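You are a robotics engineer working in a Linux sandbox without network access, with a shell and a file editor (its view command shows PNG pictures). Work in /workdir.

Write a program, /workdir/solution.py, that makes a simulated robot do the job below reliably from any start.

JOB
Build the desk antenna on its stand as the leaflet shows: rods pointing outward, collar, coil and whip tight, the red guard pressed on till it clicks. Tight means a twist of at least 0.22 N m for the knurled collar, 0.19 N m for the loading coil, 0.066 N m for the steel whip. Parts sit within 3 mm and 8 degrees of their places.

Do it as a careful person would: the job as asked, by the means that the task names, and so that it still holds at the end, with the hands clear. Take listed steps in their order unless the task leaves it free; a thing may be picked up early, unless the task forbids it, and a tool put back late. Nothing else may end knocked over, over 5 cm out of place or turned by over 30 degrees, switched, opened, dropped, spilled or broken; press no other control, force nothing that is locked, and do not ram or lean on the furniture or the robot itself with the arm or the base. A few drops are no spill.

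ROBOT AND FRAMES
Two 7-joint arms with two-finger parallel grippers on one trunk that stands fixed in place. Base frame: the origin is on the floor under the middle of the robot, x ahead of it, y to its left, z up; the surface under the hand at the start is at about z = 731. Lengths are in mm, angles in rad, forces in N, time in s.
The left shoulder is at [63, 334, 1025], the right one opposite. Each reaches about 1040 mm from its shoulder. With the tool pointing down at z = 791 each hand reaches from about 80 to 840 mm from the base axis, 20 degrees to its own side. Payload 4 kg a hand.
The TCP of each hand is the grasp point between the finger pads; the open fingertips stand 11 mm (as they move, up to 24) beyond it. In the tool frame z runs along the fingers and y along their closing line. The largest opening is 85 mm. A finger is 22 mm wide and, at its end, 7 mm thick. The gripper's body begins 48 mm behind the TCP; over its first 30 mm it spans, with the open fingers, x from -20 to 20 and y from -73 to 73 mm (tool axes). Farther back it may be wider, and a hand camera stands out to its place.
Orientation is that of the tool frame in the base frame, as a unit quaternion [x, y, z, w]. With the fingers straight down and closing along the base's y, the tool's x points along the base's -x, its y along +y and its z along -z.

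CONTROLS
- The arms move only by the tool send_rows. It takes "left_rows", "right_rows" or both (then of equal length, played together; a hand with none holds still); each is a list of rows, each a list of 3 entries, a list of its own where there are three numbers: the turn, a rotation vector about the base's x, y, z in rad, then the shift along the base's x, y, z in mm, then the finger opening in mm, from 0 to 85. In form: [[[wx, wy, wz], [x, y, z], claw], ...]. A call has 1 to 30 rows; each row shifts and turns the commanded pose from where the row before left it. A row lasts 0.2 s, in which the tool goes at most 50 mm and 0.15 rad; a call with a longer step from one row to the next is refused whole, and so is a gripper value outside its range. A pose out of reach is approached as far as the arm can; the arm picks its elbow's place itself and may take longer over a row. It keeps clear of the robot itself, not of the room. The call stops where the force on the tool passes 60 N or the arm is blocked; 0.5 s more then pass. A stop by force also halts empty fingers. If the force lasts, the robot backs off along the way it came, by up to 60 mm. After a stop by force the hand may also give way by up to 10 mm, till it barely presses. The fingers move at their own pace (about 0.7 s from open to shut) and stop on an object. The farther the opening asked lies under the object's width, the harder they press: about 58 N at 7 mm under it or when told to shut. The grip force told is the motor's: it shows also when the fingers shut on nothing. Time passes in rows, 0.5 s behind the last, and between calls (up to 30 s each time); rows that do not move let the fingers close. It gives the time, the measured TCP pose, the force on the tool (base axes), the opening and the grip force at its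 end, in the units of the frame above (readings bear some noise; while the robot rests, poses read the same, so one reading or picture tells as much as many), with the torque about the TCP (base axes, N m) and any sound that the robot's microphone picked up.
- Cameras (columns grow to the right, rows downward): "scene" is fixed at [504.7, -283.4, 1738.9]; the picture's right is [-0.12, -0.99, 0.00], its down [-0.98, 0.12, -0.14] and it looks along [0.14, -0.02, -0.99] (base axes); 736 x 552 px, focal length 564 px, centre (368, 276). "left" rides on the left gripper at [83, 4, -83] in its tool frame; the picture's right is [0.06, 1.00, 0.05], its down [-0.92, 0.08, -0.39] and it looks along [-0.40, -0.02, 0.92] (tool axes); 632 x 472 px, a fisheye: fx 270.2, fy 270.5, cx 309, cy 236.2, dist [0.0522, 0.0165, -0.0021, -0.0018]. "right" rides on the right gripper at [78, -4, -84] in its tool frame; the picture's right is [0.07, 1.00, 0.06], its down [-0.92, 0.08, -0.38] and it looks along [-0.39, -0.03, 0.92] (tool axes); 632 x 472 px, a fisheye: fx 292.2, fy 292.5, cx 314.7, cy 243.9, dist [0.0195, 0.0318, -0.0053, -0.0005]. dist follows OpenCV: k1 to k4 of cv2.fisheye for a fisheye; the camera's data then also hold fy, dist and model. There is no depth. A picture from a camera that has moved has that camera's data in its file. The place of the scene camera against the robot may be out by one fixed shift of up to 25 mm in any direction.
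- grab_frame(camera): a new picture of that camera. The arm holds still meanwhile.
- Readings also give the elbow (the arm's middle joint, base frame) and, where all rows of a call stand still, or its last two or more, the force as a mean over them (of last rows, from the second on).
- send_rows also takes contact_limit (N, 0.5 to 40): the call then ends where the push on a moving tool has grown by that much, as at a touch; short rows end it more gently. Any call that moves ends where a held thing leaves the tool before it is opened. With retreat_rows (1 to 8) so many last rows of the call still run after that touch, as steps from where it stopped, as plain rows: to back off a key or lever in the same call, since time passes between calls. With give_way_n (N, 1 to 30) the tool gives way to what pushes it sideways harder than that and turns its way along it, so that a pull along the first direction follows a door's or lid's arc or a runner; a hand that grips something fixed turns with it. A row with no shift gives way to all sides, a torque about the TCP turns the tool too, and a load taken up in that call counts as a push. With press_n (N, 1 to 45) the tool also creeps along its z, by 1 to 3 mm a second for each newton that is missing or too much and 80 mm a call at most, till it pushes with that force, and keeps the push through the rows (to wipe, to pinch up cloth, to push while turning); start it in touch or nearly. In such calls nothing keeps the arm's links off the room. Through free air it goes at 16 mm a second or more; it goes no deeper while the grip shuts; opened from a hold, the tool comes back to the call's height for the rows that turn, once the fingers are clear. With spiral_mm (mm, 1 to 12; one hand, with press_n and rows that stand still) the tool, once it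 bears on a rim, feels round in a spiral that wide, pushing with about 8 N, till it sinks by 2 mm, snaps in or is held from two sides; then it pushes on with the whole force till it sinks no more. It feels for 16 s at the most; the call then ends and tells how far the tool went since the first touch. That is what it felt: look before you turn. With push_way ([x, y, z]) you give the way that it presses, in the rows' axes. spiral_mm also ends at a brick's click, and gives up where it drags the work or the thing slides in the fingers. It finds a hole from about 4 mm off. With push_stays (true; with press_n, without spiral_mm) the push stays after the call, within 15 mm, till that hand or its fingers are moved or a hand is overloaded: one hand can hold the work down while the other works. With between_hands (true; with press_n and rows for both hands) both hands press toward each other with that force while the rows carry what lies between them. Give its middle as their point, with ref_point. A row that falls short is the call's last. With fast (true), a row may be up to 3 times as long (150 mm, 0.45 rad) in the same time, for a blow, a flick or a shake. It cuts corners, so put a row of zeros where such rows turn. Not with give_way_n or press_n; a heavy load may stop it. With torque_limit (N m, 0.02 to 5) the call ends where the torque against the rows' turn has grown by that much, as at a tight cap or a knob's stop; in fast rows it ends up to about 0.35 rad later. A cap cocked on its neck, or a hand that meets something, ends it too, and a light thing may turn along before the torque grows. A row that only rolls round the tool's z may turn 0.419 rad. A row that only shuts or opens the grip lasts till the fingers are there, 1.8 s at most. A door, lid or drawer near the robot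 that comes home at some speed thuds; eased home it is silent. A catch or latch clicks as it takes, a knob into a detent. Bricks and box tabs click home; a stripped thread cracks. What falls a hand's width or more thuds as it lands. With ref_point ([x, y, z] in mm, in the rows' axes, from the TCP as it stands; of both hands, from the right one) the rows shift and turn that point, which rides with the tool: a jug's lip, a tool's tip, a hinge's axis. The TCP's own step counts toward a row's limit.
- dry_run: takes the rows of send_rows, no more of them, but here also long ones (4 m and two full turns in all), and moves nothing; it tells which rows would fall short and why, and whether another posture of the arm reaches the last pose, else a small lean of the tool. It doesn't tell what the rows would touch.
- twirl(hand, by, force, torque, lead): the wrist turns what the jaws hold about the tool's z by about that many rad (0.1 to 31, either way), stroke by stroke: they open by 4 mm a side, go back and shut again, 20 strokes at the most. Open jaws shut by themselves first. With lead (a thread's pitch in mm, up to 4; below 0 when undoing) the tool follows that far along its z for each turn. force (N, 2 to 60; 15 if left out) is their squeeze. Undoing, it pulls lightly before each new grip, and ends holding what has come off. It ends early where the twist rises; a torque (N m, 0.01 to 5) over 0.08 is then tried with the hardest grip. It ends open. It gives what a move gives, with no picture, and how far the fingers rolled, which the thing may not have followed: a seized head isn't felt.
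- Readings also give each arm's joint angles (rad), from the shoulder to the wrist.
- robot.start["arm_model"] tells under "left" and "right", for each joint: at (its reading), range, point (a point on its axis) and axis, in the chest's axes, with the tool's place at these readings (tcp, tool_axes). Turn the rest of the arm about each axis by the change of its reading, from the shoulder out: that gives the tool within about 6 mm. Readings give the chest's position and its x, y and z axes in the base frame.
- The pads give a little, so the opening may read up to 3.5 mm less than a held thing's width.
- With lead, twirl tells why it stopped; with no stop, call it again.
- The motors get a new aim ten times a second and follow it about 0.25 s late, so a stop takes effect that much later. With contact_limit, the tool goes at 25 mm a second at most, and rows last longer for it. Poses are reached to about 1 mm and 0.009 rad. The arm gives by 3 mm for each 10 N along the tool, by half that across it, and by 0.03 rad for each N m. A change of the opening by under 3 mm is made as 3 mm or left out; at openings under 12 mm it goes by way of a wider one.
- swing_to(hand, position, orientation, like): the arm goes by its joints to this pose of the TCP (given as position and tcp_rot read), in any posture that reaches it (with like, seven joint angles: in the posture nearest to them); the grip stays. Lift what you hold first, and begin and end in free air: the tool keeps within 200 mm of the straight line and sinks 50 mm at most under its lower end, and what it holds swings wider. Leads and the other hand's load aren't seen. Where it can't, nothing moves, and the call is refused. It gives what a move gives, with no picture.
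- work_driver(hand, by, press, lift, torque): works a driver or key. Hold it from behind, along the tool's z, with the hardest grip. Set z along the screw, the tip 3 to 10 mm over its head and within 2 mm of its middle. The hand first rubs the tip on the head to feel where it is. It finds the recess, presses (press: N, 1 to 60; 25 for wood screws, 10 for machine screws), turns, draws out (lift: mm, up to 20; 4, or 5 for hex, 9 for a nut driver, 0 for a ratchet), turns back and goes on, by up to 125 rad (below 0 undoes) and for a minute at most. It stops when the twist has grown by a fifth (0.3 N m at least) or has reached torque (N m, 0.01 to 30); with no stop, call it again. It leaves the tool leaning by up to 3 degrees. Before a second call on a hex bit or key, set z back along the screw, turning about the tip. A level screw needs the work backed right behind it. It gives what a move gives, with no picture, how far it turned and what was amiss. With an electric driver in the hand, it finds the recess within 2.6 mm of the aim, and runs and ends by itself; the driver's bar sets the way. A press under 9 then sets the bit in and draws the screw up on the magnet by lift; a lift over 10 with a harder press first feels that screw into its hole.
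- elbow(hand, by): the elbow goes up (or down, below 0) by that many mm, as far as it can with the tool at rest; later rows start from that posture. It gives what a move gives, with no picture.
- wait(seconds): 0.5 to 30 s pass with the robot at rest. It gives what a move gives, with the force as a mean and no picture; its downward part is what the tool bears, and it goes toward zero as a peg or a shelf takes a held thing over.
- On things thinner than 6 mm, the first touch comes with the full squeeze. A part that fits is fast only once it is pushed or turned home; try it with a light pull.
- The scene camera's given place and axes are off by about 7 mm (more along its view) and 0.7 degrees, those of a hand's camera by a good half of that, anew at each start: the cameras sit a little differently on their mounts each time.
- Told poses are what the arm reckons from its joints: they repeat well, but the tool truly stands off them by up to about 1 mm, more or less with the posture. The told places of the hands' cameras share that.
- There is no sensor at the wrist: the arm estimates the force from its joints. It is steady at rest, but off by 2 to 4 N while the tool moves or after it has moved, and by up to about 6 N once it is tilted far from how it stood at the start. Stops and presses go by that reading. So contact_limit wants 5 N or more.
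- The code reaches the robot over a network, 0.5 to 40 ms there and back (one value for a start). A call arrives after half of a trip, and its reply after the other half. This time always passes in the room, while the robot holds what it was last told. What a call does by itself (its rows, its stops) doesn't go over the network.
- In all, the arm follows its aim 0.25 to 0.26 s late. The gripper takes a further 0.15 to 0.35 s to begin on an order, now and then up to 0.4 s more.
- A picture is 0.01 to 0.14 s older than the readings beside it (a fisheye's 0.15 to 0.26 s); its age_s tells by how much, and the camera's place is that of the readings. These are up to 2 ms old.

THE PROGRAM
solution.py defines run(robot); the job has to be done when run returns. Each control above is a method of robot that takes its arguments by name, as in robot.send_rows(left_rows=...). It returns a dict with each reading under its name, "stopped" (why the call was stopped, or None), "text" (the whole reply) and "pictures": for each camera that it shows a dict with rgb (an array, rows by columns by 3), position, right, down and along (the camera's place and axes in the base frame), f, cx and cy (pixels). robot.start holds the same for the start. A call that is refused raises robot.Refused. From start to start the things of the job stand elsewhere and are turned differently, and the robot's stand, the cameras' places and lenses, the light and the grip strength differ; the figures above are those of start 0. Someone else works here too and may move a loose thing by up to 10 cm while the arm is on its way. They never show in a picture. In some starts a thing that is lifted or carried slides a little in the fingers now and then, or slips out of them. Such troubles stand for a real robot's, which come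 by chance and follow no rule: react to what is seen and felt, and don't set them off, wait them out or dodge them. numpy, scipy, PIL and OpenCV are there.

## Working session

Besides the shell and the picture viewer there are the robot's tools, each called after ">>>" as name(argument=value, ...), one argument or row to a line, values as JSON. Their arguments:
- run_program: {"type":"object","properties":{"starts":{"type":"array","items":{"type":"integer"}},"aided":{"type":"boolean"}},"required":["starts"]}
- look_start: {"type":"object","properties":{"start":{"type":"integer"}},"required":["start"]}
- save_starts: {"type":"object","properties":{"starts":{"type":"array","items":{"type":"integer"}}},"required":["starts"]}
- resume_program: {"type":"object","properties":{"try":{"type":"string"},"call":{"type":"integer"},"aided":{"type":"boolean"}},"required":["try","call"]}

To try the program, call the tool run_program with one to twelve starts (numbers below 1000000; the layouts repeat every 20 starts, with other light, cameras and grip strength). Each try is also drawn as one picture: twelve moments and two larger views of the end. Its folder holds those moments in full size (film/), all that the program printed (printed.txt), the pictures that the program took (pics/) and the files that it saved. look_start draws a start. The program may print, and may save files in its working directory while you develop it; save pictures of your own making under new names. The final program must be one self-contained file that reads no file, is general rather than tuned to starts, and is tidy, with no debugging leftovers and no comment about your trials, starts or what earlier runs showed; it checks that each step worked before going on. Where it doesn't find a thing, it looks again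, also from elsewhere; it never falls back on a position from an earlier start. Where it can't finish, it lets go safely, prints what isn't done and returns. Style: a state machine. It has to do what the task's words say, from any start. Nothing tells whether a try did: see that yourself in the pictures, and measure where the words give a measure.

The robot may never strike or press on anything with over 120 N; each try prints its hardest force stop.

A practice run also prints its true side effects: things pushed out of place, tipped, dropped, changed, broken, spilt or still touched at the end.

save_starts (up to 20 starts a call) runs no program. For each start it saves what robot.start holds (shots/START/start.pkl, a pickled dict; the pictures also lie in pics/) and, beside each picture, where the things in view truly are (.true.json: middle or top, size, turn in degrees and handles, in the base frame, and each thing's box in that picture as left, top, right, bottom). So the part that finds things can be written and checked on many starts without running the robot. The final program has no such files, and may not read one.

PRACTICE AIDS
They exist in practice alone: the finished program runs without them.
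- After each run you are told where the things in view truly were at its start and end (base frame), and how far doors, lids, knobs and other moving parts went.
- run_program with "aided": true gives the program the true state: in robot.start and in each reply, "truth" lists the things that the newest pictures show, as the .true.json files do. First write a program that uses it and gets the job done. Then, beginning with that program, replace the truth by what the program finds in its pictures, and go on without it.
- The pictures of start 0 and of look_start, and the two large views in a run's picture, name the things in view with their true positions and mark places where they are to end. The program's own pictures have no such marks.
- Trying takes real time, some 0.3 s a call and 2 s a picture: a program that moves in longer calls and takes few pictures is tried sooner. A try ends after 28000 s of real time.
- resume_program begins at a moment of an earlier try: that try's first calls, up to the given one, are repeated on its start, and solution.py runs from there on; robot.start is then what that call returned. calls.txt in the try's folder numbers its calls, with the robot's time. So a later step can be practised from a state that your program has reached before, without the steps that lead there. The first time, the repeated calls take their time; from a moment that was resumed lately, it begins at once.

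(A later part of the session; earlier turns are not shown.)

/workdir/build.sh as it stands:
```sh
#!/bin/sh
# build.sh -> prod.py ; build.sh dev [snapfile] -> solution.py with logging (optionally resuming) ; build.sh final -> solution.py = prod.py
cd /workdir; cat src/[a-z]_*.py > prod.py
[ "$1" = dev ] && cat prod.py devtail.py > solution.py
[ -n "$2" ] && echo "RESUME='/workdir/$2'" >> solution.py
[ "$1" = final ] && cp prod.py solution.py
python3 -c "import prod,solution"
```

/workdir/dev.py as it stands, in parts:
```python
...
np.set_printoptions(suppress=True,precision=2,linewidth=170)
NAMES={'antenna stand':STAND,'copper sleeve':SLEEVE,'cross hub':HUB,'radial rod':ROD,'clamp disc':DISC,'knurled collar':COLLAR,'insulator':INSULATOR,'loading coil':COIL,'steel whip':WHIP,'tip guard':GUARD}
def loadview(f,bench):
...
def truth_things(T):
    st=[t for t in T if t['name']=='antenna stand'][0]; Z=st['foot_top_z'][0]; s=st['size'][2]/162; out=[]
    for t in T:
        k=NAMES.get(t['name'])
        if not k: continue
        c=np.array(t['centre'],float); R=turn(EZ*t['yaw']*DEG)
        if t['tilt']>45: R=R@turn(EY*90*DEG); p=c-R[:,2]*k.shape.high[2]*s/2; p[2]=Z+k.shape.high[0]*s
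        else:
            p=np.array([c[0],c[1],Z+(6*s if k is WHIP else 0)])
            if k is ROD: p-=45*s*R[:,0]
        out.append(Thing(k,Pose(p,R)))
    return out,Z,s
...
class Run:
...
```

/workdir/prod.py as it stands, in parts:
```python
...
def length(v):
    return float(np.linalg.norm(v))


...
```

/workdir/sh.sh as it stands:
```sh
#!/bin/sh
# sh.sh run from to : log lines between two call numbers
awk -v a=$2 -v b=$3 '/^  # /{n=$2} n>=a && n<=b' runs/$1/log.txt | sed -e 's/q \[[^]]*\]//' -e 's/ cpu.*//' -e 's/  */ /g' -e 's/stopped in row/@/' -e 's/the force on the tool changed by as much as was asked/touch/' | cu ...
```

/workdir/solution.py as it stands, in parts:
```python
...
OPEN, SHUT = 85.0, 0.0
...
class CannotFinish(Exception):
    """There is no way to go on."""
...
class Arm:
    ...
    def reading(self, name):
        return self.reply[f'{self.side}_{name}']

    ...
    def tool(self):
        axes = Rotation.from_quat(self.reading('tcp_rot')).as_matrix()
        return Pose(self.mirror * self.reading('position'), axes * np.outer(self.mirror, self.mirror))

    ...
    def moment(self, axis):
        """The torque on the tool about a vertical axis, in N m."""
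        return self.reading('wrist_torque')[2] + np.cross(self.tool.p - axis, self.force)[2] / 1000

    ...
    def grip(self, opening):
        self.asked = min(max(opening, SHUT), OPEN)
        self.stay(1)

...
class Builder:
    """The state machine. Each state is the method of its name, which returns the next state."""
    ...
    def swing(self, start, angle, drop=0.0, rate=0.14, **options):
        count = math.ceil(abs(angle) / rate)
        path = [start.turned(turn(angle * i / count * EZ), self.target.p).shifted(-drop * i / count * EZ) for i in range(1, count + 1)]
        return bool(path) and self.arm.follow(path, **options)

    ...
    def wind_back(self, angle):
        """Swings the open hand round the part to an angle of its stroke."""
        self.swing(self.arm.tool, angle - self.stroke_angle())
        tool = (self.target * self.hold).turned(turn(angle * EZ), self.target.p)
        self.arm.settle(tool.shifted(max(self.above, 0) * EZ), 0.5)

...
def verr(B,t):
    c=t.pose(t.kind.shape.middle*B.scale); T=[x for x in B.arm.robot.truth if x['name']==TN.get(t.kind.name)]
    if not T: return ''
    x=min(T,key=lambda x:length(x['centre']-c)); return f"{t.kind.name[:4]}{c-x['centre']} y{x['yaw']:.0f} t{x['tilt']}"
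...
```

View /workdir/runs/016_start7/film.png

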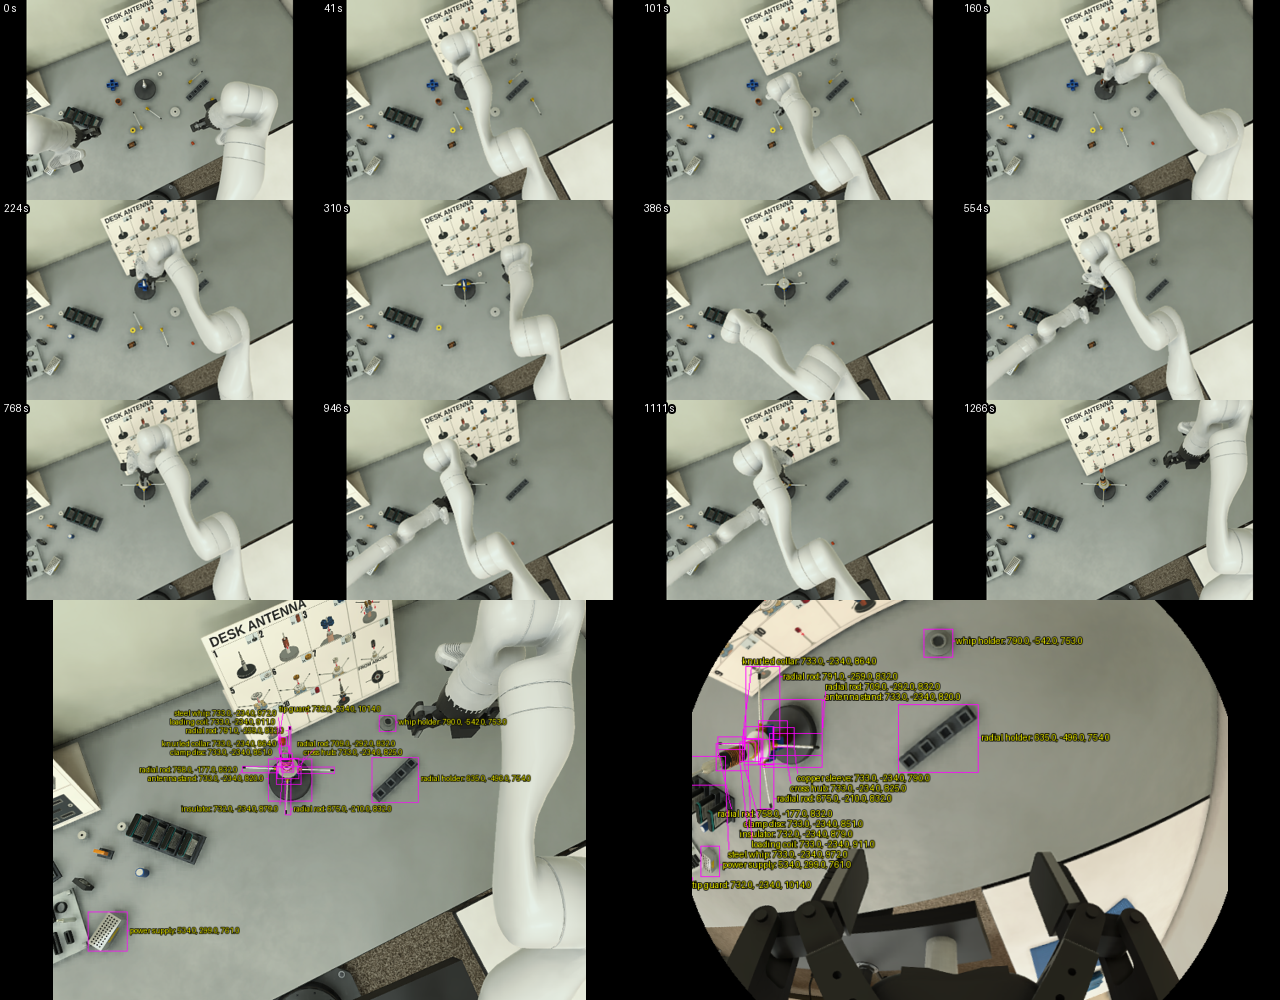

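```bash
cd /workdir && cat > t15.py <<'E'
from dev import *
R=Run(sys.argv[1])
for n in range(int(sys.argv[2]),int(sys.argv[3])):
    name,k,a=R.calls[n]
    if 'right_position' not in a: continue
    rows=k.get('right_rows') or []
    print(n,name[:4],len(rows),'turn %.3f'%sum(r[0][2] for r in rows),np.array(a['right_position']).round(1),'F',np.array(a['right_ft_force']),'T',np.array(a['right_wrist_torque']),'w',a['right_grip_width'],'q7',a['right_joint angles'][6],'L',np.array(a['left_position']),np.array(a['left_ft_force']))
E
python3 t15.py 016_start7 470 497 | sed 's/  */ /g'; grep -n "push" runs/016_start7/log.txt | head -4 | cut -c1-400
```

```text
470 wait 0 turn 0.000 [ 733.1 -235.8 925.1] F [-0.4 0.5 0.4] T [ 0.17 -0.2 0.04] w 32.0 q7 -1.278 L [ 708. -189.1 785.5] [-4.6 1.3 28.9]
471 wait 0 turn 0.000 [ 733.1 -235.9 925.1] F [-0.3 0.4 0.4] T [ 0.19 -0.21 0.05] w 32.0 q7 -1.278 L [ 708. -189.1 785.5] [-4.5 1.4 28.9]
472 send 5 turn 0.598 [ 731.4 -231.3 924.1] F [-0.6 0.8 -1.3] T [ 0.1 -0.19 0. ] w 32.0 q7 -0.686 L [ 708.1 -189.1 785.5] [-4.6 1.4 28.9]
473 send 1 turn -0.002 [ 730.9 -232.8 925. ] F [ 0.2 0.4 -1.4] T [ 0.39 0.07 -0.08] w 32.0 q7 -0.684 L [ 708.1 -189.2 785.5] [-4.5 1.2 28.8]
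474 send 1 turn -0.001 [ 731.2 -232.9 924.7] F [ 0.1 0.2 -1.7] T [ 0.43 0. -0.11] w 32.0 q7 -0.684 L [ 708.1 -189.2 785.5] [-4.4 1.1 29. ]
475 send 1 turn 0.000 [ 730.9 -234. 924.1] F [-2.3 -1.7 -1.4] T [ 0.25 -0.08 -0.04] w 24.1 q7 -0.684 L [ 708.1 -189.2 785.5] [-4.2 1.1 28.8]
476 send 2 turn -0.080 [ 731.1 -233.8 924.1] F [-3.1 -1.6 0.4] T [-0.15 -0.17 0.01] w 24.1 q7 -0.77 L [ 708.1 -189.2 785.5] [-4.3 1. 28.8]
477 send 1 turn 0.000 [ 731.5 -232.5 924.4] F [-0.1 0.8 -1.2] T [ 0.02 -0.1 0.03] w 31.6 q7 -0.771 L [ 708.2 -189.2 785.5] [-4.5 0.9 28.8]
478 send 1 turn 0.000 [ 731.1 -233.7 924.3] F [-2.4 -0.1 0. ] T [-0.03 0.1 0.06] w 24.1 q7 -0.771 L [ 708.2 -189.2 785.5] [-4.2 0.9 28.6]
479 send 2 turn -0.080 [ 731.2 -233.5 924.3] F [-0.1 -1. 0.4] T [-0.09 -0.13 0.05] w 24.1 q7 -0.846 L [ 708.2 -189.2 785.5] [-4.3 1. 28.9]
480 send 1 turn 0.000 [ 731.4 -232.3 924.2] F [-0.3 -0.9 -0.2] T [ 0.51 0.12 -0.18] w 31.6 q7 -0.845 L [ 708.2 -189.2 785.5] [-4.3 1. 28.7]
481 wait 0 turn 0.000 [ 731.3 -232.4 924. ] F [-0.1 -1.1 0. ] T [ 0.53 0.13 -0.17] w 31.6 q7 -0.845 L [ 708.2 -189.2 785.5] [-4.2 0.9 28.8]
482 wait 0 turn 0.000 [ 731.3 -232.4 924.1] F [-0.2 -0.9 -0.2] T [ 0.47 0.13 -0.17] w 31.6 q7 -0.845 L [ 708.2 -189.2 785.3] [-4.3 1. 28.8]
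483 send 1 turn 0.000 [ 731. -233.4 924.3] F [-2. -1.8 0.3] T [ 0.54 0.17 -0.04] w 24.1 q7 -0.845 L [ 708.2 -189.2 785.3] [-4. 0.9 28.7]
484 send 2 turn -0.080 [ 731.2 -233.1 924.3] F [-0.4 -2. 0. ] T [ 0.45 -0.18 0.03] w 24.1 q7 -0.923 L [ 708.2 -189.2 785.3] [-3.8 0.7 28.7]
485 send 1 turn 0.000 [ 731.8 -232.1 924.1] F [ 0.7 -0.1 -1.6] T [0.34 0. 0.16] w 31.6 q7 -0.925 L [ 708.2 -189.2 785.3] [-4.2 0.9 28.8]
486 send 1 turn 0.000 [ 730.6 -232.3 923.7] F [-2.4 -0.6 -1.9] T [ 0.34 -0.22 0.13] w 24.1 q7 -0.927 L [ 708.2 -189.2 785.3] [-3.7 0.9 28.5]
487 send 2 turn -0.080 [ 730.9 -232. 923.7] F [-2.6 -0.4 -1.4] T [ 0.23 -0.08 0.07] w 24.1 q7 -1.007 L [ 708.3 -189.2 785.3] [-3.7 0.6 28.6]
488 send 1 turn 0.000 [ 731.4 -232.2 924.5] F [-0.8 0.7 -1.6] T [ 0.12 0.05 -0.12] w 31.6 q7 -1.007 L [ 708.3 -189.2 785.3] [-3.8 -0.1 28.7]
489 wait 0 turn 0.000 [ 731.3 -232.3 924.2] F [-0.7 0.7 -1.4] T [ 0.13 0.05 -0.12] w 31.6 q7 -1.007 L [ 708.3 -189.2 785.3] [-3.9 0.1 28.8]
490 wait 0 turn 0.000 [ 731.3 -232.2 924.3] F [-0.7 0.8 -1.7] T [ 0.12 0.04 -0.13] w 31.6 q7 -1.007 L [ 708.3 -189.2 785.3] [-3.8 0.1 28.8]
491 send 1 turn 0.000 [ 731.2 -232.1 924.1] F [-1.6 -0.5 -1.1] T [0.02 0.23 0. ] w 24.1 q7 -1.011 L [ 708.3 -189.2 785.3] [-3.6 0. 28.6]
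492 send 2 turn -0.080 [ 731.6 -231.9 924.1] F [-0.8 -1.2 -0.1] T [ 0.28 -0.17 0.02] w 24.1 q7 -1.089 L [ 708.4 -189.2 785.3] [-3.8 0. 28.6]
493 send 1 turn 0.000 [ 731.8 -231.9 923.6] F [-0.9 -0.7 -0.7] T [ 0.39 -0.35 0.05] w 31.6 q7 -1.089 L [ 708.4 -189.2 785.3] [-3.8 0.1 28.8]
494 send 1 turn 0.000 [ 731.6 -231.6 923.5] F [-1.9 -0.9 -0.6] T [ 0.3 -0.14 0.08] w 24.1 q7 -1.091 L [ 708.4 -189.2 785.3] [-4. 0.2 28.6]
495 send 2 turn -0.080 [ 732. -231.4 923.5] F [-4.2 -0.7 -0.9] T [ 0.16 -0.34 0.09] w 24.1 q7 -1.171 L [ 708.5 -189.2 785.3] [-3.7 0.1 28.7]
496 send 1 turn 0.000 [ 732.3 -231. 924.8] F [-1.4 -0.2 -0.6] T [ 0.37 -0.28 0.18] w 31.6 q7 -1.173 L [ 708.5 -189.2 785.3] [-3.7 -0.1 28.6]
376:  # 276 LEFT 6 {'press_n': 30, 'push_stays': True} [707.6, -188.8, 785.4] [-7.2, 6.9, 25.0] [0.066, 1.454, -0.962, 1.185, -0.517, 0.03, 2.787] RF [3.6, 0.0, -1.9] None {}
592:  # 432 LEFT 6 {'press_n': 30, 'push_stays': True} [704.9, -187.2, 785.5] [-9.2, 5.3, 25.7] [0.056, 1.459, -0.977, 1.197, -0.295, 0.021, 2.58] RF [3.0, 0.8, -1.2] None {}
823:  # 599 LEFT 6 {'press_n': 30, 'push_stays': True} [702.8, -185.7, 785.6] [-8.0, 4.3, 24.3] [0.051, 1.459, -0.984, 1.216, -0.136, -0.002, 2.429] RF [0.4, 0.2, -2.7] None {}
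```

```bash
cd /workdir && ls runs/016_start7; grep -l "turned back" -r runs/*/*.txt runs/*/*.json 2>/dev/null | head; grep -n "def swing" -A5 runs/014_start1/solution.py | head -12;  grep -n "self.swing" runs/014_start1/solution.py; python3 t15.py 016_start7 351 362 | sed 's/  */ /g; s/ L .*//'; python3 t15.py 016_start7 636 662 | sed 's/  */ /g; s/ L .*//'
```

```text
calls.txt
film
film.png
log.txt
pics
printed.txt
replies.pkl
snap
solution.py
1724:    def swing(self, start, angle, drop=0.0, rate=0.14, **options):
1725-        count = math.ceil(abs(angle) / rate)
1726-        path = [start.turned(turn(angle * i / count * EZ), self.target.p).shifted(-drop * i / count * EZ) for i in range(1, count + 1)]
1727-        return bool(path) and self.arm.follow(path, **options)
1728-
1729-    def twist_on_opening(self):
1747:        self.swing(self.arm.tool, angle - self.stroke_angle())
1762:        self.swing(arm.tool, end - first, drop, torque_limit=0.35)
1773:            self.swing(self.arm.tool, -0.12, rate=0.06)
351 send 1 turn 0.000 [ 735.8 -240.5 882. ] F [-0.3 0.8 -0.1] T [ 0.07 -0.04 0.2 ] w 35.6 q7 -1.756
352 send 29 turn 4.025 [ 730.6 -229.5 882.9] F [ 0.5 0.9 -0.3] T [-0.19 0.12 0.22] w 35.6 q7 2.066
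353 send 1 turn -0.007 [ 735.1 -236.3 883.4] F [ 0. 0.6 -1.1] T [0.19 0.1 0.12] w 35.6 q7 2.077
354 send 1 turn 0.000 [ 734.3 -236.1 882.8] F [-0.9 1. 1.1] T [ 0.28 -0.18 -0.02] w 27.9 q7 2.075
355 send 29 turn -4.012 [ 736.9 -235.6 882.5] F [ 0. -0.9 -0.6] T [ 0.32 -0.13 -0.03] w 27.9 q7 -1.695
356 send 1 turn 0.000 [ 736.5 -235.9 883.1] F [-0.3 -0.5 -0.6] T [ 0.45 -0.22 0.01] w 35.2 q7 -1.695
357 send 4 turn 0.544 [ 736. -235.4 882.4] F [-1.2 -1.8 -0.3] T [ 0.59 -0.22 0.13] w 35.2 q7 -1.169
358 send 1 turn -0.004 [ 734.9 -235.9 883.1] F [-0.7 -0.4 -1.5] T [ 0.36 -0.11 0.05] w 35.2 q7 -1.173
359 send 1 turn 0.000 [ 735.2 -236.1 882.8] F [ 0. 0.6 -0.2] T [ 0.18 0.1 -0.04] w 27.9 q7 -1.182
360 send 2 turn -0.080 [ 735.4 -236.1 882.8] F [ 3.9 0.2 -0.4] T [0.2 0.22 0.47] w 27.9 q7 -1.243
361 send 1 turn 0.000 [ 734.8 -235.9 883.4] F [ 0. 0.7 -1.1] T [ 0.31 -0.01 0.1 ] w 36.0 q7 -1.253
636 send 1 turn -0.008 [ 730.8 -236.6 968.4] F [-0.9 -0.6 0.2] T [ 0.22 -0.06 -0.16] w 22.8 q7 1.248
637 send 1 turn 0.002 [ 730.1 -236.3 969.3] F [ 0.6 -1.3 -1.7] T [ 0.56 0.11 -0.11] w 22.8 q7 1.246
638 send 1 turn 0.000 [ 731.2 -236.9 969. ] F [ 2.4 -0.5 -2. ] T [ 0.35 0.06 -0.15] w 14.8 q7 1.248
639 send 18 turn -2.440 [ 730.1 -232.2 968.8] F [ 1.4 -0.8 -2.1] T [0.25 0.1 0.11] w 14.8 q7 -1.03
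640 send 1 turn 0.000 [ 729.5 -232.2 969.4] F [ 0.5 0.2 -2.7] T [0.22 0.22 0.27] w 22.8 q7 -1.03
641 send 3 turn 0.390 [ 729.5 -232.5 969.7] F [-0.2 0.5 -0.5] T [ 0.22 -0.08 -0.04] w 22.8 q7 -0.651
642 send 1 turn 0.002 [ 728.5 -232.4 967.9] F [ 0.7 0.7 -0.7] T [ 0.25 0.06 -0.03] w 22.8 q7 -0.642
643 send 1 turn -0.002 [ 728.7 -232.7 968.5] F [ 0.6 0.7 -0.6] T [ 0.22 0.09 -0.04] w 22.8 q7 -0.642
644 send 1 turn -0.002 [ 728. -231.2 969.6] F [-0.7 -0.3 -0.6] T [ 0.32 -0.09 0.04] w 22.8 q7 -0.653
645 send 1 turn 0.003 [ 728.7 -232. 969.1] F [-0.2 -0.2 -0.9] T [ 0.27 -0.13 0.05] w 22.8 q7 -0.649
646 send 1 turn 0.000 [ 728.8 -232.7 968.4] F [-1.2 -0.9 -0.6] T [ 0.28 -0.22 0.06] w 14.8 q7 -0.649
647 send 2 turn -0.080 [ 728.8 -232.4 968.4] F [ 1.7 -0.8 -1.5] T [ 0.22 -0.29 -0.02] w 14.8 q7 -0.73
648 send 1 turn 0.000 [ 727.9 -232.2 969.1] F [-0.1 0.1 -0.8] T [ 0.19 -0.17 -0.13] w 23.7 q7 -0.73
649 wait 0 turn 0.000 [ 728. -232.3 969. ] F [ 0.1 0. -0.9] T [ 0.2 -0.16 -0.1 ] w 23.7 q7 -0.73
650 wait 0 turn 0.000 [ 728. -232.3 969. ] F [ 0. 0.2 -0.9] T [ 0.18 -0.18 -0.1 ] w 23.7 q7 -0.73
651 send 1 turn 0.000 [ 728.3 -232.3 968.7] F [ 0.4 0.5 -1.4] T [ 0.19 -0.24 -0.03] w 14.8 q7 -0.73
652 send 2 turn -0.080 [ 728.6 -231.8 968.8] F [-1.2 0.9 -1.8] T [ 0.08 -0.23 -0.1 ] w 14.8 q7 -0.803
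653 send 1 turn 0.000 [ 728.8 -232. 968.3] F [-0.2 0.7 -1.8] T [-0.03 -0.1 -0.15] w 23.7 q7 -0.803
654 wait 0 turn 0.000 [ 728.8 -232. 968.6] F [-0.2 0.7 -2. ] T [-0.02 -0.11 -0.16] w 23.7 q7 -0.803
655 wait 0 turn 0.000 [ 728.8 -232. 968.5] F [-0.3 0.8 -2. ] T [-0.04 -0.12 -0.16] w 23.7 q7 -0.803
656 send 1 turn 0.000 [ 728.4 -231.7 968.5] F [-0.7 1.1 -1.4] T [ 0.38 -0.37 -0.13] w 14.8 q7 -0.801
657 send 2 turn -0.080 [ 728.7 -231.3 968.5] F [-0.8 1.3 -1.6] T [ 0.01 -0.23 0.13] w 14.8 q7 -0.885
658 send 1 turn 0.000 [ 728.9 -231.5 969.3] F [-0.3 0.4 -1.3] T [ 0.22 -0.14 0.08] w 23.7 q7 -0.885
659 wait 0 turn 0.000 [ 728.9 -231.5 969.1] F [-0.3 0.4 -1.3] T [ 0.22 -0.13 0.06] w 23.7 q7 -0.885
660 wait 0 turn 0.000 [ 728.9 -231.5 969.2] F [-0.4 0.3 -1.4] T [ 0.21 -0.14 0.04] w 23.7 q7 -0.885
661 send 1 turn 0.000 [ 729.1 -231.7 968.8] F [-0.2 0.7 -1.1] T [ 0.18 -0.1 0.02] w 14.8 q7 -0.885
```

```bash
cd /workdir && cat > t16.py <<'E'
from dev import *
import collections
G=collections.defaultdict(list)
for d in sorted(glob.glob('runs/01[346]_*')):
    R=Run(d[5:]); prev=None; allv=[]
    for c in R.calls:
        if not c or 'right_position' not in c[2] or c[0] not in('send_rows','wait'): continue
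        name,k,a=c
        if prev is not None and 'left_rows' not in k:
            Ra=Rotation.from_quat(a['right_tcp_rot']).as_matrix()
            free=a['right_grip_force']<3 and prev['right_grip_force']<3
            if Ra[2,2]<-0.995 and free:
                dq=a['right_joint angles'][6]-prev['right_joint angles'][6]
                dp=length(np.array(a['right_position'])-prev['right_position'])
                key=('wait' if name=='wait' else 'q7+' if dq>0.05 else 'q7-' if dq<-0.05 else 'tiny' if dp<0.5 else 'small' if dp<3 else 'big')
                G[key].append((a['right_wrist_torque'][2],prev['right_wrist_torque'][2],a['right_joint angles'][6]))
                if name!='wait': allv.append(a['right_wrist_torque'][2])
        prev=a
    print(d,len(allv),'%.3f %.3f'%(np.mean(allv),np.std(allv)))
for k,v in G.items():
    v=np.array(v); print(k,len(v),'mean %.3f sd %.3f corr %.2f sd diff %.3f corr q7 %.2f'%(v[:,0].mean(),v[:,0].std(),np.corrcoef(v.T)[0,1],(v[:,0]-v[:,1]).std(),np.corrcoef(v.T)[0,2]))
E
python3 t16.py
```

```text
runs/013_start2 108 -0.026 0.068
runs/013_start3 12 -0.104 0.142
runs/013_start9 10 0.063 0.113
runs/014_start1 16 0.136 0.129
runs/014_start10 386 0.146 0.059
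runs/014_start2 9 -0.048 0.063
runs/014_start3 234 -0.230 0.090
runs/014_start4 20 -0.017 0.105
runs/014_start5 12 -0.009 0.073
runs/014_start7 60 0.086 0.098
runs/014_start9 16 0.051 0.085
runs/016_start7 55 0.049 0.095
q7+ 255 mean -0.004 sd 0.162 corr 0.79 sd diff 0.111 corr q7 0.40
big 57 mean 0.002 sd 0.169 corr 0.65 sd diff 0.139 corr q7 0.13
q7- 70 mean 0.019 sd 0.151 corr 0.55 sd diff 0.155 corr q7 0.12
small 404 mean 0.010 sd 0.180 corr 0.93 sd diff 0.067 corr q7 0.54
tiny 152 mean 0.031 sd 0.173 corr 0.97 sd diff 0.041 corr q7 0.70
wait 80 mean 0.014 sd 0.163 corr 1.00 sd diff 0.015 corr q7 0.21
```

```bash
cd /workdir && cat > fin.py <<'E'
from dev import *
for d in sys.argv[1:]:
    R=Run(d.replace('runs/','').rstrip('/')); last={}
    for c in R.calls:
        if c:
            for t in c[2].get('truth') or []:
                if t['name'] in NAMES: last[t['name']]=t
    st=last['antenna stand']; Z=st['foot_top_z'][0]; s=st['size'][2]/162
    print(d,Z,round(s,3),' '.join(f"{NAMES[k].name[:4]} {(t['foot_top_z'][0]-Z)/s:.1f}-{(t['foot_top_z'][1]-Z)/s:.1f}" for k,t in last.items()))
print(last['steel whip'])
E
python3 fin.py runs/016_start7 runs/014_start10 runs/013_start2; grep -e '^= find' runs/016_start7/log.txt | cut -c1-60; W=200 ./sh.sh 016_start7 576 593 | cut -c1-150; ./sh.sh 016_start7 683 723 | cut -c1-120
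```

```text
runs/016_start7 745.0 0.932 stan 0.0-162.0 slee 22.5-74.0 hub 76.2-94.4 rod 80.5-106.2 disc 106.2-120.2 insu 134.1-152.3 coll 120.2-135.2 coil 152.3-203.8 whip 197.4-289.7 guar 280.0-297.2
runs/014_start10 737.0 0.988 stan 0.0-162.0 slee 22.3-73.9 hub 75.9-94.2 rod 80.0-106.3 disc 106.3-120.5 insu 134.7-152.9 coll 120.5-134.7 coil 152.9-203.5 whip 196.4-288.6 guar 278.4-296.7
runs/013_start2 730.0 0.938 stan 0.0-162.0 slee 22.4-74.6 hub 76.7-94.9 rod 79.9-106.6 disc 106.6-120.4 insu 134.3-152.4 coll 120.4-134.3 coil 152.4-203.6 whip 198.2-289.9 guar 0.0-13.9
{'name': 'steel whip', 'centre': [496.0, -316.0, 959.0], 'size': [15.0, 15.0, 87.0], 'yaw': -24.0, 'tilt': 0, 'foot_top_z': [916.0, 1002.0]}
= find [0.7 0.1 0.7] 745.7 0.932 yaw 74.7 stan[ 734 -236]0.5
 # 576 1031.1 5 [ 731.2 -233.7 977. ] F [ 1.2 -1.2 -2.4] T 0.0 w 37.6 0 
 # 577 LEFT 1 {} [709.6, -189.7, 785.3] [1.1, -4.2, 20.2] [0.061, 1.468, -0.984, 1.182, -0.267, 0.019, 2.559] RF [1.3, -1.1, -2.4] None {}
 # 578 LEFT 30 {} [609.4, 45.9, 1041.3] [1.0, -1.0, -0.6] [-0.202, 0.517, -0.588, 1.606, -0.553, 0.602, 1.74] RF [0.6, -1.6, -0.8] None {}
 # 579 LEFT 18 {} [466.8, 443.3, 1060.9] [0.1, -1.6, 0.6] [-0.339, 0.11, 0.026, 1.728, -0.138, 1.077, 0.232] RF [1.2, 1.1, -0.9] None {}
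= release stan[ 3. -2.1 1. ] y-108 t0 coll[ 3. -2.1 0.1] y12 t0 insu[ 3. -2.1 0. ] y139 t0
> check coil call 579
 # 580 pic
= locate_stand True [ 729.8 -232.5 745.7] stan[-0.2 -0.5 1. ] y-108 t0 
 match in_place coil 0.52
coil: in place
> choose whip call 580
= choose whip [ 789.5 -541.5 751.3] mount=True cost 2.2 lean 15>15 open+16
> pick whip call 580
 # 582 1049.8 21 [ 786.9 -540.8 831.4] F [ 0.4 1.1 -2.1] T -0.23 w 30.8 0 
 # 583 pic
 match pick whip 0.62
 # 584 1052.2 9 contact=8 [ 785.7 -541.5 787.8] F [ 1. 0.3 -1.2] T 0.23 w 30.8 0 
 # 585 1053.0 1 [ 785.7 -541.3 787.6] F [ 0.9 0.5 -1.1] T 0.22 w 30.8 0 
 # 586 1053.7 1 [ 786.6 -541.7 787.4] F [-0.7 0.1 -0.9] T 0.18 w 30.8 0 
 # 587 1055.1 1 [ 786.6 -541.5 788.2] F [-0.9 0.5 0. ] T 0.05 w 14.8 36 
 # 588 pic
 # 589 1056.5 4 [ 786.3 -541.4 831.5] F [ 0.6 -0.1 -2.1] T 0.07 w 14.8 36 | z794 y62 t0
> carry whip call 589
= stroke [ 40. -40.]
 # 591 1061.9 22 [ 728.1 -234.8 982. ] F [ 0.5 -0.4 -2. ] T -0.03 w 14.8 35 | z944 y126 t0
 # 592 pic
= update_hold [ 0.3 -0.1 1.1] whip[-0.9 -0.5 -0. ] y126 t0
= locate_stand True [ 730.1 -232.5 745.7] stan[ 0.1 -0.5 1. ] y-108 t0 
> insert whip call 592
 # 593 1065.2 13 contact=7 [ 727.9 -234.8 970.5] F [-0.8 -0.6 -2.7] T 0.04 w 14.8 36 @ 12 : touch | z933 y126 t0
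= lower above 5.1 [ 730.1 -232.5 933.6]
> steady whip call 593
 # 684 1220.2 26 [ 724.2 -254.5 1038.4] F [ 0.2 1.5 -0.4] T -0.27 w 13.3 36 | z1024 y-112 t0
 # 685 pic
= update_hold [ 0. 0. -0.5] guar[ 0.2 -1.1 -0.4] y-112 t0
= locate_stand True [ 732.1 -235.3 745.7] stan[ 0.1 -1.3 1. ] y-110 t0 
 # 686 1221.2 1 [ 724.1 -254.4 1038.4] F [ 0.3 1.2 -0.6] T -0.27 w 13.3 37 | z1024 y-112 t0
 # 687 1221.9 1 [ 724.1 -254.6 1038.4] F [-0.2 1.4 -0.7] T -0.33 w 13.3 36 | z1025 y-112 t0
> insert guard call 687
 # 688 1225.7 16 contact=7 [ 724.5 -254.7 1020.1] F [-1.6 -0.2 5.6] T -0.31 w 13.3 37 | z1007 y-112 t1
= lower above 1.3 [ 732.6 -235.1 1006.2]
> release guard call 688
 # 689 1227.2 1 [ 724.4 -254.8 1020.1] F [ 0.3 0.2 -1.2] T -0.32 w 27.2 0 
 # 690 1228.4 3 [ 724.4 -254.5 1043.9] F [ 0.8 0.1 -1.9] T -0.29 w 27.2 0 
= release stan[ 0.1 -1.3 1. ] y-110 t0 coll[ 0.1 -1.3 0.1] y10 t0 coil[ 0.1 -1.3 0.2] y-123 t0 whip[ 0.1 -1.3 -0.7] y33 
> press guard call 690
 # 692 1232.2 16 [ 726.9 -236.4 1060.9] F [ 0.4 0.4 -0.6] T 0.07 w 0.0 28 
 # 693 1233.0 1 [ 726.6 -236.3 1053.6] F [-0.8 0.8 -1.9] T -0.06 w 0.0 27 
 # 694 1233.7 1 [ 727.2 -235.1 1052. ] F [-1.1 0.8 -1. ] T 0.0 w 0.0 28 
 # 695 1234.4 1 [ 727.9 -236.8 1053.4] F [-0.5 1.5 -0.9] T -0.22 w 0.0 28 
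 # 696 1235.2 1 [ 726.7 -236.2 1052.4] F [-0.7 0.4 -1.7] T -0.05 w 0.0 28 
 # 697 1235.9 1 [ 727.1 -235.6 1052.5] F [-0.9 -0.5 -1.8] T -0.02 w 0.0 28 
 # 698 1237.0 3 [ 727.1 -236.2 1047.8] F [-0.2 -1. -0.9] T 0.03 w 0.0 28 
 # 699 1238.2 3 [ 727. -236.2 1047.6] F [-0.2 -0.9 1.5] T 0.04 w 0.0 26 
 # 700 1239.3 3 [ 726.9 -236.2 1047.4] F [-0.5 -0.7 3.8] T 0.08 w 0.0 26 
 # 701 1240.5 3 [ 726.9 -236.1 1047.3] F [-0.8 -0.8 5.4] T 0.09 w 0.0 27 
 # 702 1241.6 3 [ 726.9 -236.1 1047.3] F [-1.3 -0.9 7.5] T 0.07 w 0.0 27 
 # 703 1242.7 3 [ 727.1 -236. 1047. ] F [-1.6 -0.9 8.8] T 0.09 w 0.0 26 
 # 704 1243.9 3 [ 727.1 -236. 1046.9] F [-2.2 -1.1 11. ] T 0.08 w 0.0 27 
 # 705 1245.0 3 [ 727.1 -235.9 1046.9] F [-2.4 -1.2 13.2] T 0.09 w 0.0 27 
 # 706 1246.2 3 [ 727.1 -235.9 1046.8] F [-3. -1.3 15.3] T 0.09 w 0.0 26 
 # 707 1247.3 3 [ 727. -235.9 1046.8] F [-3.4 -1.1 17.6] T 0.08 w 0.0 26 
 # 708 1248.4 3 [ 727. -235.9 1046.7] F [-3.6 -1.3 19.6] T 0.09 w 0.0 26 
 # 709 1249.6 3 [ 727. -235.9 1046.7] F [-4.6 -1.5 22. ] T 0.06 w 0.0 26 
 # 710 1250.7 3 [ 727. -235.9 1046.6] F [-5. -1.7 24.1] T 0.08 w 0.0 26 
 # 711 1251.8 3 [ 727. -235.9 1046.5] F [-5.5 -1.7 25.9] T 0.08 w 0.0 26 
 # 712 1253.0 3 [ 726.7 -235.9 1046.8] F [-6.2 -1.6 28.3] T 0.08 w 0.0 26 
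 # 713 1254.1 3 [ 726.5 -236. 1045.7] F [-7.2 -0.8 28.9] T 0.02 w 0.0 27 {'heard': 'snap'} 
 # 714 1255.5 4 [ 727.3 -236.1 1061.9] F [-0.7 -0.3 -2. ] T 0.1 w 0.0 28 
> check guard call 714
 # 715 pic
= locate_stand True [ 732.5 -234.8 745.7] stan[-0.5 -0.8 1. ] y-110 t0 
 match in_place guard 0.0
 # 717 1258.7 10 [ 661.8 -214.8 1129.9] F [-0.1 1.3 -0.7] T 0.11 w 85.2 0 
 # 718 pic
= locate_stand True [ 731.6 -234.1 745.7] stan[-1.4 -0.1 1. ] y-110 t0 
 match in_place guard 0.55
 # 720 1262.9 15 [ 661.2 -255.1 1128.5] F [ 0.7 0.7 -1.6] T -0.14 w 85.2 0 
 # 721 pic
= locate_stand True [ 732.4 -234.6 745.7] stan[-0.6 -0.6 1. ] y-110 t0 
 match in_place guard 0.57
guard: in place
> choose guard call 721
= choose None
> withdraw guard call 721
 # 723 1266.0 10 [ 622.3 -514.6 1075.4] F [-0.6 -0.2 -1.5] T 0.14 w 85.2 0 
The antenna is built.
```

```bash
cd /workdir && python3 t15.py 016_start7 661 668 | sed 's/  */ /g; s/ L .*//'; ls runs/016_start7/snap | sort -n | tail -14 | tr '\n' ' '
./build.sh dev runs/016_start7/snap/640_tighten.pkl; cat >> solution.py <<'E'
def tighten(B):
    arm=B.arm
    for rep in range(14):
        B.wind_back(B.arc[0])
        for i in range(8):
            arm.grip(SHUT); a=arm.moment(B.target.p)
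            B.swing(arm.tool,-0.28,rate=0.07); b=arm.moment(B.target.p)
            arm.grip(23); c=arm.moment(B.target.p)
            T=[x for x in arm.robot.truth if x['name']=='steel whip']
            print('X %.2f %.2f'%(b-a,b-c),T[0]['yaw'],T[0]['foot_top_z'],verr(B,B.stand),verr(B,B.mounted[-1]))
            B.nt=getattr(B,'nt',0)+(b-a>0.2 and b-c>0.2)
            if B.nt>6: raise CannotFinish('x')
    raise CannotFinish('x')
Builder.tighten=tighten
Builder.give_up=lambda B:None
E
```

```text
661 send 1 turn 0.000 [ 729.1 -231.7 968.8] F [-0.2 0.7 -1.1] T [ 0.18 -0.1 0.02] w 14.8 q7 -0.885
662 send 2 turn -0.080 [ 729. -231.5 968.7] F [ 1.4 1.2 -2.3] T [ 0.07 -0.34 0.19] w 14.8 q7 -0.96
663 send 1 turn 0.000 [ 728.3 -231.1 968.3] F [-1.5 0.4 -2.3] T [ 0.27 -0.3 -0.06] w 23.7 q7 -0.96
664 wait 0 turn 0.000 [ 728.3 -231.1 968.2] F [-1.3 0.3 -2.2] T [ 0.28 -0.28 -0.06] w 23.7 q7 -0.96
665 wait 0 turn 0.000 [ 728.3 -231.1 968.2] F [-1.4 0.4 -2.3] T [ 0.27 -0.27 -0.06] w 23.7 q7 -0.96
666 send 7 turn 0.940 [ 728.5 -235. 969.1] F [-1.2 -0.2 -2.5] T [ 0.39 -0.24 -0.13] w 23.7 q7 0.01
667 send 1 turn -0.001 [ 728. -233.5 968.5] F [-0.8 1. -2.6] T [ 0.18 -0.3 -0.17] w 23.7 q7 0.005
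625_screw.pkl 634_screw.pkl 640_tighten.pkl 667_release.pkl 672_check.pkl 673_choose.pkl 673_pick.pkl 682_carry.pkl 687_insert.pkl 688_release.pkl 690_press.pkl 714_check.pkl 721_choose.pkl 721_withdraw.pkl 
```

>>> resume_program(
  try="016_start7",
  call=640,
  aided=true,
)

```text
start 7: the program ran to its end; ended at 1453 s after 218 calls; force stops 0; side effects: ant stand is still touched; picture: runs/017_start7/film.png
truly, at the start (base frame, mm): antenna stand middle [734.0, -236.0, 820.0], turned -104.0 degrees; copper sleeve middle [714.0, -86.0, 769.0], turned 165.0 degrees; cross hub middle [819.0, -83.0, 753.0], turned -13.0 degrees; radial rod middle [592.0, -143.0, 757.0], turned 6.0 degrees; radial rod middle [596.0, -232.0, 757.0], turned -147.0 degrees; radial rod middle [513.0, -545.0, 757.0], turned -176.0 degrees; radial rod middle [700.0, -512.0, 757.0], turned -70.0 degrees; clamp disc middle [566.0, -338.0, 751.0], turned 36.0 degrees; insulator middle [786.0, -340.0, 753.0], turned 133.0 degrees; knurled collar middle [555.0, -104.0, 751.0], turned -44.0 degrees; loading coil middle [490.0, -80.0, 757.0], turned -85.0 degrees; steel whip middle [790.0, -542.0, 794.0], turned 62.0 degrees; tip guard middle [388.0, -359.0, 751.0], turned 13.0 degrees; training pack middle [651.0, 56.0, 787.0], turned -42.0 degrees; training pack middle [681.0, 89.0, 787.0], turned -42.0 degrees; training pack middle [711.0, 123.0, 787.0], turned -42.0 degrees
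truly, at the end (base frame, mm): antenna stand middle [733.0, -235.0, 820.0], turned -113.0 degrees; copper sleeve middle [733.0, -235.0, 790.0], turned 126.0 degrees; cross hub middle [733.0, -235.0, 825.0], turned -27.0 degrees; radial rod middle [761.0, -180.0, 832.0], turned 63.0 degrees; radial rod middle [677.0, -208.0, 832.0], turned 153.0 degrees; radial rod middle [704.0, -292.0, 832.0], turned -117.0 degrees; radial rod middle [789.0, -264.0, 832.0], turned -27.0 degrees; clamp disc middle [733.0, -236.0, 851.0], turned -36.0 degrees; insulator middle [732.0, -235.0, 879.0], turned 132.0 degrees; knurled collar middle [733.0, -235.0, 864.0], turned 6.0 degrees; loading coil middle [732.0, -235.0, 911.0], turned -137.0 degrees; steel whip middle [732.0, -235.0, 971.0], turned 118.0 degrees; tip guard middle [388.0, -359.0, 751.0], turned 13.0 degrees; training pack middle [651.0, 56.0, 787.0], turned -42.0 degrees; training pack middle [681.0, 89.0, 787.0], turned -42.0 degrees; battery holder middle [696.0, 106.0, 756.0], turned 48.0 degrees
Stopped: x. Not done: whip, guard
```

```bash
cd /workdir; grep '^X' runs/017_start7/log.txt | sed 's/\[[^]]*\] y/ y/g; s/ t0//g' | paste - - 
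```

```text
X -0.14 0.05 35.0 [929.0, 1015.0] stan y-110 coil y-123	X -0.01 -0.04 18.0 [929.0, 1015.0] stan y-110 coil y-123
X -0.30 0.04 1.0 [928.0, 1015.0] stan y-110 coil y-123	X -0.04 -0.14 -15.0 [928.0, 1015.0] stan y-110 coil y-123
X -0.18 -0.09 -31.0 [928.0, 1015.0] stan y-110 coil y-123	X -0.00 -0.11 -47.0 [928.0, 1015.0] stan y-110 coil y-123
X -0.09 0.14 -63.0 [928.0, 1015.0] stan y-110 coil y-123	X 0.24 0.23 -79.0 [928.0, 1015.0] stan y-110 coil y-123
X 0.03 -0.02 -95.0 [928.0, 1015.0] stan y-110 coil y-123	X 0.03 0.27 -112.0 [928.0, 1015.0] stan y-110 coil y-123
X 0.11 0.37 -128.0 [928.0, 1015.0] stan y-110 coil y-123	X 0.14 -0.05 -144.0 [928.0, 1014.0] stan y-110 coil y-123
X 0.14 -0.08 -160.0 [928.0, 1014.0] stan y-110 coil y-123	X -0.02 0.03 -176.0 [928.0, 1014.0] stan y-110 coil y-124
X 0.12 -0.00 168.0 [928.0, 1014.0] stan y-111 coil y-124	X -0.07 -0.13 152.0 [928.0, 1014.0] stan y-111 coil y-125
X 0.01 0.22 137.0 [928.0, 1014.0] stan y-111 coil y-125	X 0.14 0.07 130.0 [928.0, 1014.0] stan y-111 coil y-125
X 0.17 0.08 129.0 [928.0, 1014.0] stan y-111 coil y-125	X -0.01 0.15 129.0 [928.0, 1014.0] stan y-112 coil y-126
X 0.09 0.07 129.0 [928.0, 1014.0] stan y-112 coil y-126	X 0.34 0.11 128.0 [928.0, 1014.0] stan y-112 coil y-126
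X 0.02 0.06 128.0 [928.0, 1014.0] stan y-112 coil y-127	X 0.20 0.10 127.0 [928.0, 1014.0] stan y-112 coil y-127
X 0.16 0.10 127.0 [928.0, 1014.0] stan y-112 coil y-128	X 0.13 0.29 127.0 [928.0, 1014.0] stan y-112 coil y-128
X 0.15 -0.08 126.0 [928.0, 1014.0] stan y-112 coil y-128	X 0.07 0.07 126.0 [928.0, 1014.0] stan y-112 coil y-129
X -0.09 -0.07 126.0 [928.0, 1014.0] stan y-112 coil y-129	X 0.11 -0.05 125.0 [928.0, 1014.0] stan y-112 coil y-129
X 0.06 0.04 125.0 [928.0, 1014.0] stan y-112 coil y-130	X 0.22 0.11 125.0 [928.0, 1014.0] stan y-112 coil y-130
X 0.02 -0.17 124.0 [928.0, 1014.0] stan y-112 coil y-130	X 0.16 0.01 124.0 [928.0, 1014.0] stan y-112 coil y-131
X -0.03 0.15 124.0 [928.0, 1014.0] stan y-112 coil y-131	X 0.27 0.02 124.0 [928.0, 1014.0] stan y-112 coil y-131
X 0.00 0.06 123.0 [928.0, 1014.0] stan y-112 coil y-131	X 0.10 0.23 123.0 [928.0, 1014.0] stan y-112 coil y-132
X 0.29 0.09 123.0 [928.0, 1014.0] stan y-112 coil y-132	X 0.35 0.24 123.0 [928.0, 1014.0] stan y-112 coil y-132
X 0.30 0.36 122.0 [928.0, 1014.0] stan y-112 coil y-132	X 0.22 0.29 122.0 [928.0, 1014.0] stan y-112 coil y-133
X 0.40 0.30 122.0 [928.0, 1014.0] stan y-112 coil y-133	X -0.04 0.10 122.0 [928.0, 1014.0] stan y-112 coil y-133
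X 0.29 0.09 121.0 [928.0, 1014.0] stan y-112 coil y-133	X 0.36 0.28 121.0 [928.0, 1014.0] stan y-112 coil y-133
X 0.09 -0.20 121.0 [928.0, 1014.0] stan y-112 coil y-134	X 0.30 0.14 121.0 [928.0, 1014.0] stan y-112 coil y-134
X 0.40 0.00 121.0 [928.0, 1014.0] stan y-112 coil y-134	X 0.12 0.30 120.0 [928.0, 1014.0] stan y-112 coil y-134
X 0.14 0.05 120.0 [928.0, 1014.0] stan y-113 coil y-135	X -0.08 0.26 120.0 [928.0, 1014.0] stan y-113 coil y-135
X 0.16 0.11 120.0 [928.0, 1014.0] stan y-113 coil y-135	X -0.01 0.17 119.0 [928.0, 1014.0] stan y-113 coil y-135
X 0.20 0.17 119.0 [928.0, 1014.0] stan y-113 coil y-136	X 0.19 0.03 119.0 [928.0, 1014.0] stan y-113 coil y-136
X 0.07 0.09 119.0 [928.0, 1014.0] stan y-113 coil y-136	X -0.23 0.04 119.0 [928.0, 1014.0] stan y-113 coil y-136
X 0.16 0.07 119.0 [928.0, 1014.0] stan y-113 coil y-136	X 0.07 0.11 118.0 [928.0, 1014.0] stan y-113 coil y-136
X 0.17 0.12 118.0 [928.0, 1014.0] stan y-113 coil y-136	X 0.22 0.18 118.0 [928.0, 1014.0] stan y-113 coil y-137
X 0.25 0.35 118.0 [928.0, 1014.0] stan y-113 coil y-137	
```

```bash
cd /workdir
./build.sh dev runs/016_start7/snap/640_tighten.pkl; cat >> solution.py <<'E'
def tighten(B):
    arm=B.arm; r=arm.robot
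    def rows(rs,**k):
        arm.reply=r.send_rows(right_rows=rs,**k); return arm.reading('wrist_torque')[2]
    def roll(a,n,w,**k): return rows([[(arm.tool.R[:,2]*a/n).tolist(),[0,0,0],w]]*n,**k)
    def show(t,v): print('X',t,' '.join('%.2f'%x for x in v),'| sd diff %.3f'%np.std(np.diff(v)))
    def wait(s=0.5): arm.wait(s); return arm.reading('wrist_torque')[2]
    def yaws(): return [x['yaw'] for n in('steel whip','loading coil','antenna stand') for x in r.truth if x['name']==n]
    B.wind_back(B.arc[0])
    show('still',[roll(0,1,30) for i in range(10)])
    show('grip',[roll(0,1,30+8*(i%2)) for i in range(10)])
    show('roll.04',[roll(0.04*(1 if i<6 else -1),1,38) for i in range(12)])
    arm.asked=38
    show('swing.04',[(B.swing(arm.tool,-0.04),arm.reading('wrist_torque')[2])[1] for i in range(12)])
    show('swing.01',[(B.swing(arm.tool,-0.01),arm.reading('wrist_torque')[2])[1] for i in range(12)])
    for rep in range(3):
        B.wind_back(B.arc[0]); arm.grip(SHUT); B.swing(arm.tool,-2.0); arm.grip(23); print('X',yaws())
    B.wind_back(B.arc[0]); arm.grip(SHUT)
    for by,rate in [(0.08,0.04)]*3+[(0.14,0.14)]*3+[(0.03,0.03)]*3+[(0.42,0.14)]*2:
        v=[arm.reading('wrist_torque')[2]]; B.swing(arm.tool,-by,rate=rate); v+=[arm.reading('wrist_torque')[2]]+[wait(s) for s in (0.5,0.5,1,2,4)]
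        show(f'relax {by} {yaws()}',v)
    for i in range(6):
        v=[]
        for by in (-0.06,0.03): B.swing(arm.tool,by,rate=0.06); v+=[arm.reading('wrist_torque')[2]]
        show(f'backforth {yaws()}',v)
    raise CannotFinish('x')
Builder.tighten=tighten
Builder.give_up=lambda B:None
E
```

```text
(no output)
```

>>> resume_program(
  try="016_start7",
  call=640,
  aided=true,
)

```text
start 7: the program ran to its end; ended at 1384 s after 157 calls; force stops 0; side effects: ant stand is still touched; ant whip is still touched; picture: runs/018_start7/film.png
truly, at the start (base frame, mm): antenna stand middle [734.0, -236.0, 820.0], turned -104.0 degrees; copper sleeve middle [714.0, -86.0, 769.0], turned 165.0 degrees; cross hub middle [819.0, -83.0, 753.0], turned -13.0 degrees; radial rod middle [592.0, -143.0, 757.0], turned 6.0 degrees; radial rod middle [596.0, -232.0, 757.0], turned -147.0 degrees; radial rod middle [513.0, -545.0, 757.0], turned -176.0 degrees; radial rod middle [700.0, -512.0, 757.0], turned -70.0 degrees; clamp disc middle [566.0, -338.0, 751.0], turned 36.0 degrees; insulator middle [786.0, -340.0, 753.0], turned 133.0 degrees; knurled collar middle [555.0, -104.0, 751.0], turned -44.0 degrees; loading coil middle [490.0, -80.0, 757.0], turned -85.0 degrees; steel whip middle [790.0, -542.0, 794.0], turned 62.0 degrees; tip guard middle [388.0, -359.0, 751.0], turned 13.0 degrees; training pack middle [651.0, 56.0, 787.0], turned -42.0 degrees; training pack middle [681.0, 89.0, 787.0], turned -42.0 degrees; training pack middle [711.0, 123.0, 787.0], turned -42.0 degrees
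truly, at the end (base frame, mm): antenna stand middle [732.0, -236.0, 820.0], turned -112.0 degrees; copper sleeve middle [732.0, -235.0, 790.0], turned 126.0 degrees; cross hub middle [732.0, -236.0, 825.0], turned -25.0 degrees; radial rod middle [759.0, -179.0, 832.0], turned 64.0 degrees; radial rod middle [676.0, -209.0, 832.0], turned 155.0 degrees; radial rod middle [706.0, -293.0, 832.0], turned -115.0 degrees; radial rod middle [789.0, -262.0, 832.0], turned -25.0 degrees; clamp disc middle [732.0, -236.0, 851.0], turned -33.0 degrees; insulator middle [732.0, -236.0, 879.0], turned 136.0 degrees; knurled collar middle [732.0, -236.0, 864.0], turned 6.0 degrees; loading coil middle [732.0, -236.0, 911.0], turned -130.0 degrees; steel whip middle [732.0, -236.0, 971.0], turned 126.0 degrees; tip guard middle [388.0, -359.0, 751.0], turned 13.0 degrees; training pack middle [651.0, 56.0, 787.0], turned -42.0 degrees; training pack middle [681.0, 89.0, 787.0], turned -42.0 degrees; battery holder middle [696.0, 106.0, 756.0], turned 48.0 degrees
Stopped: x. Not done: whip, guard
```

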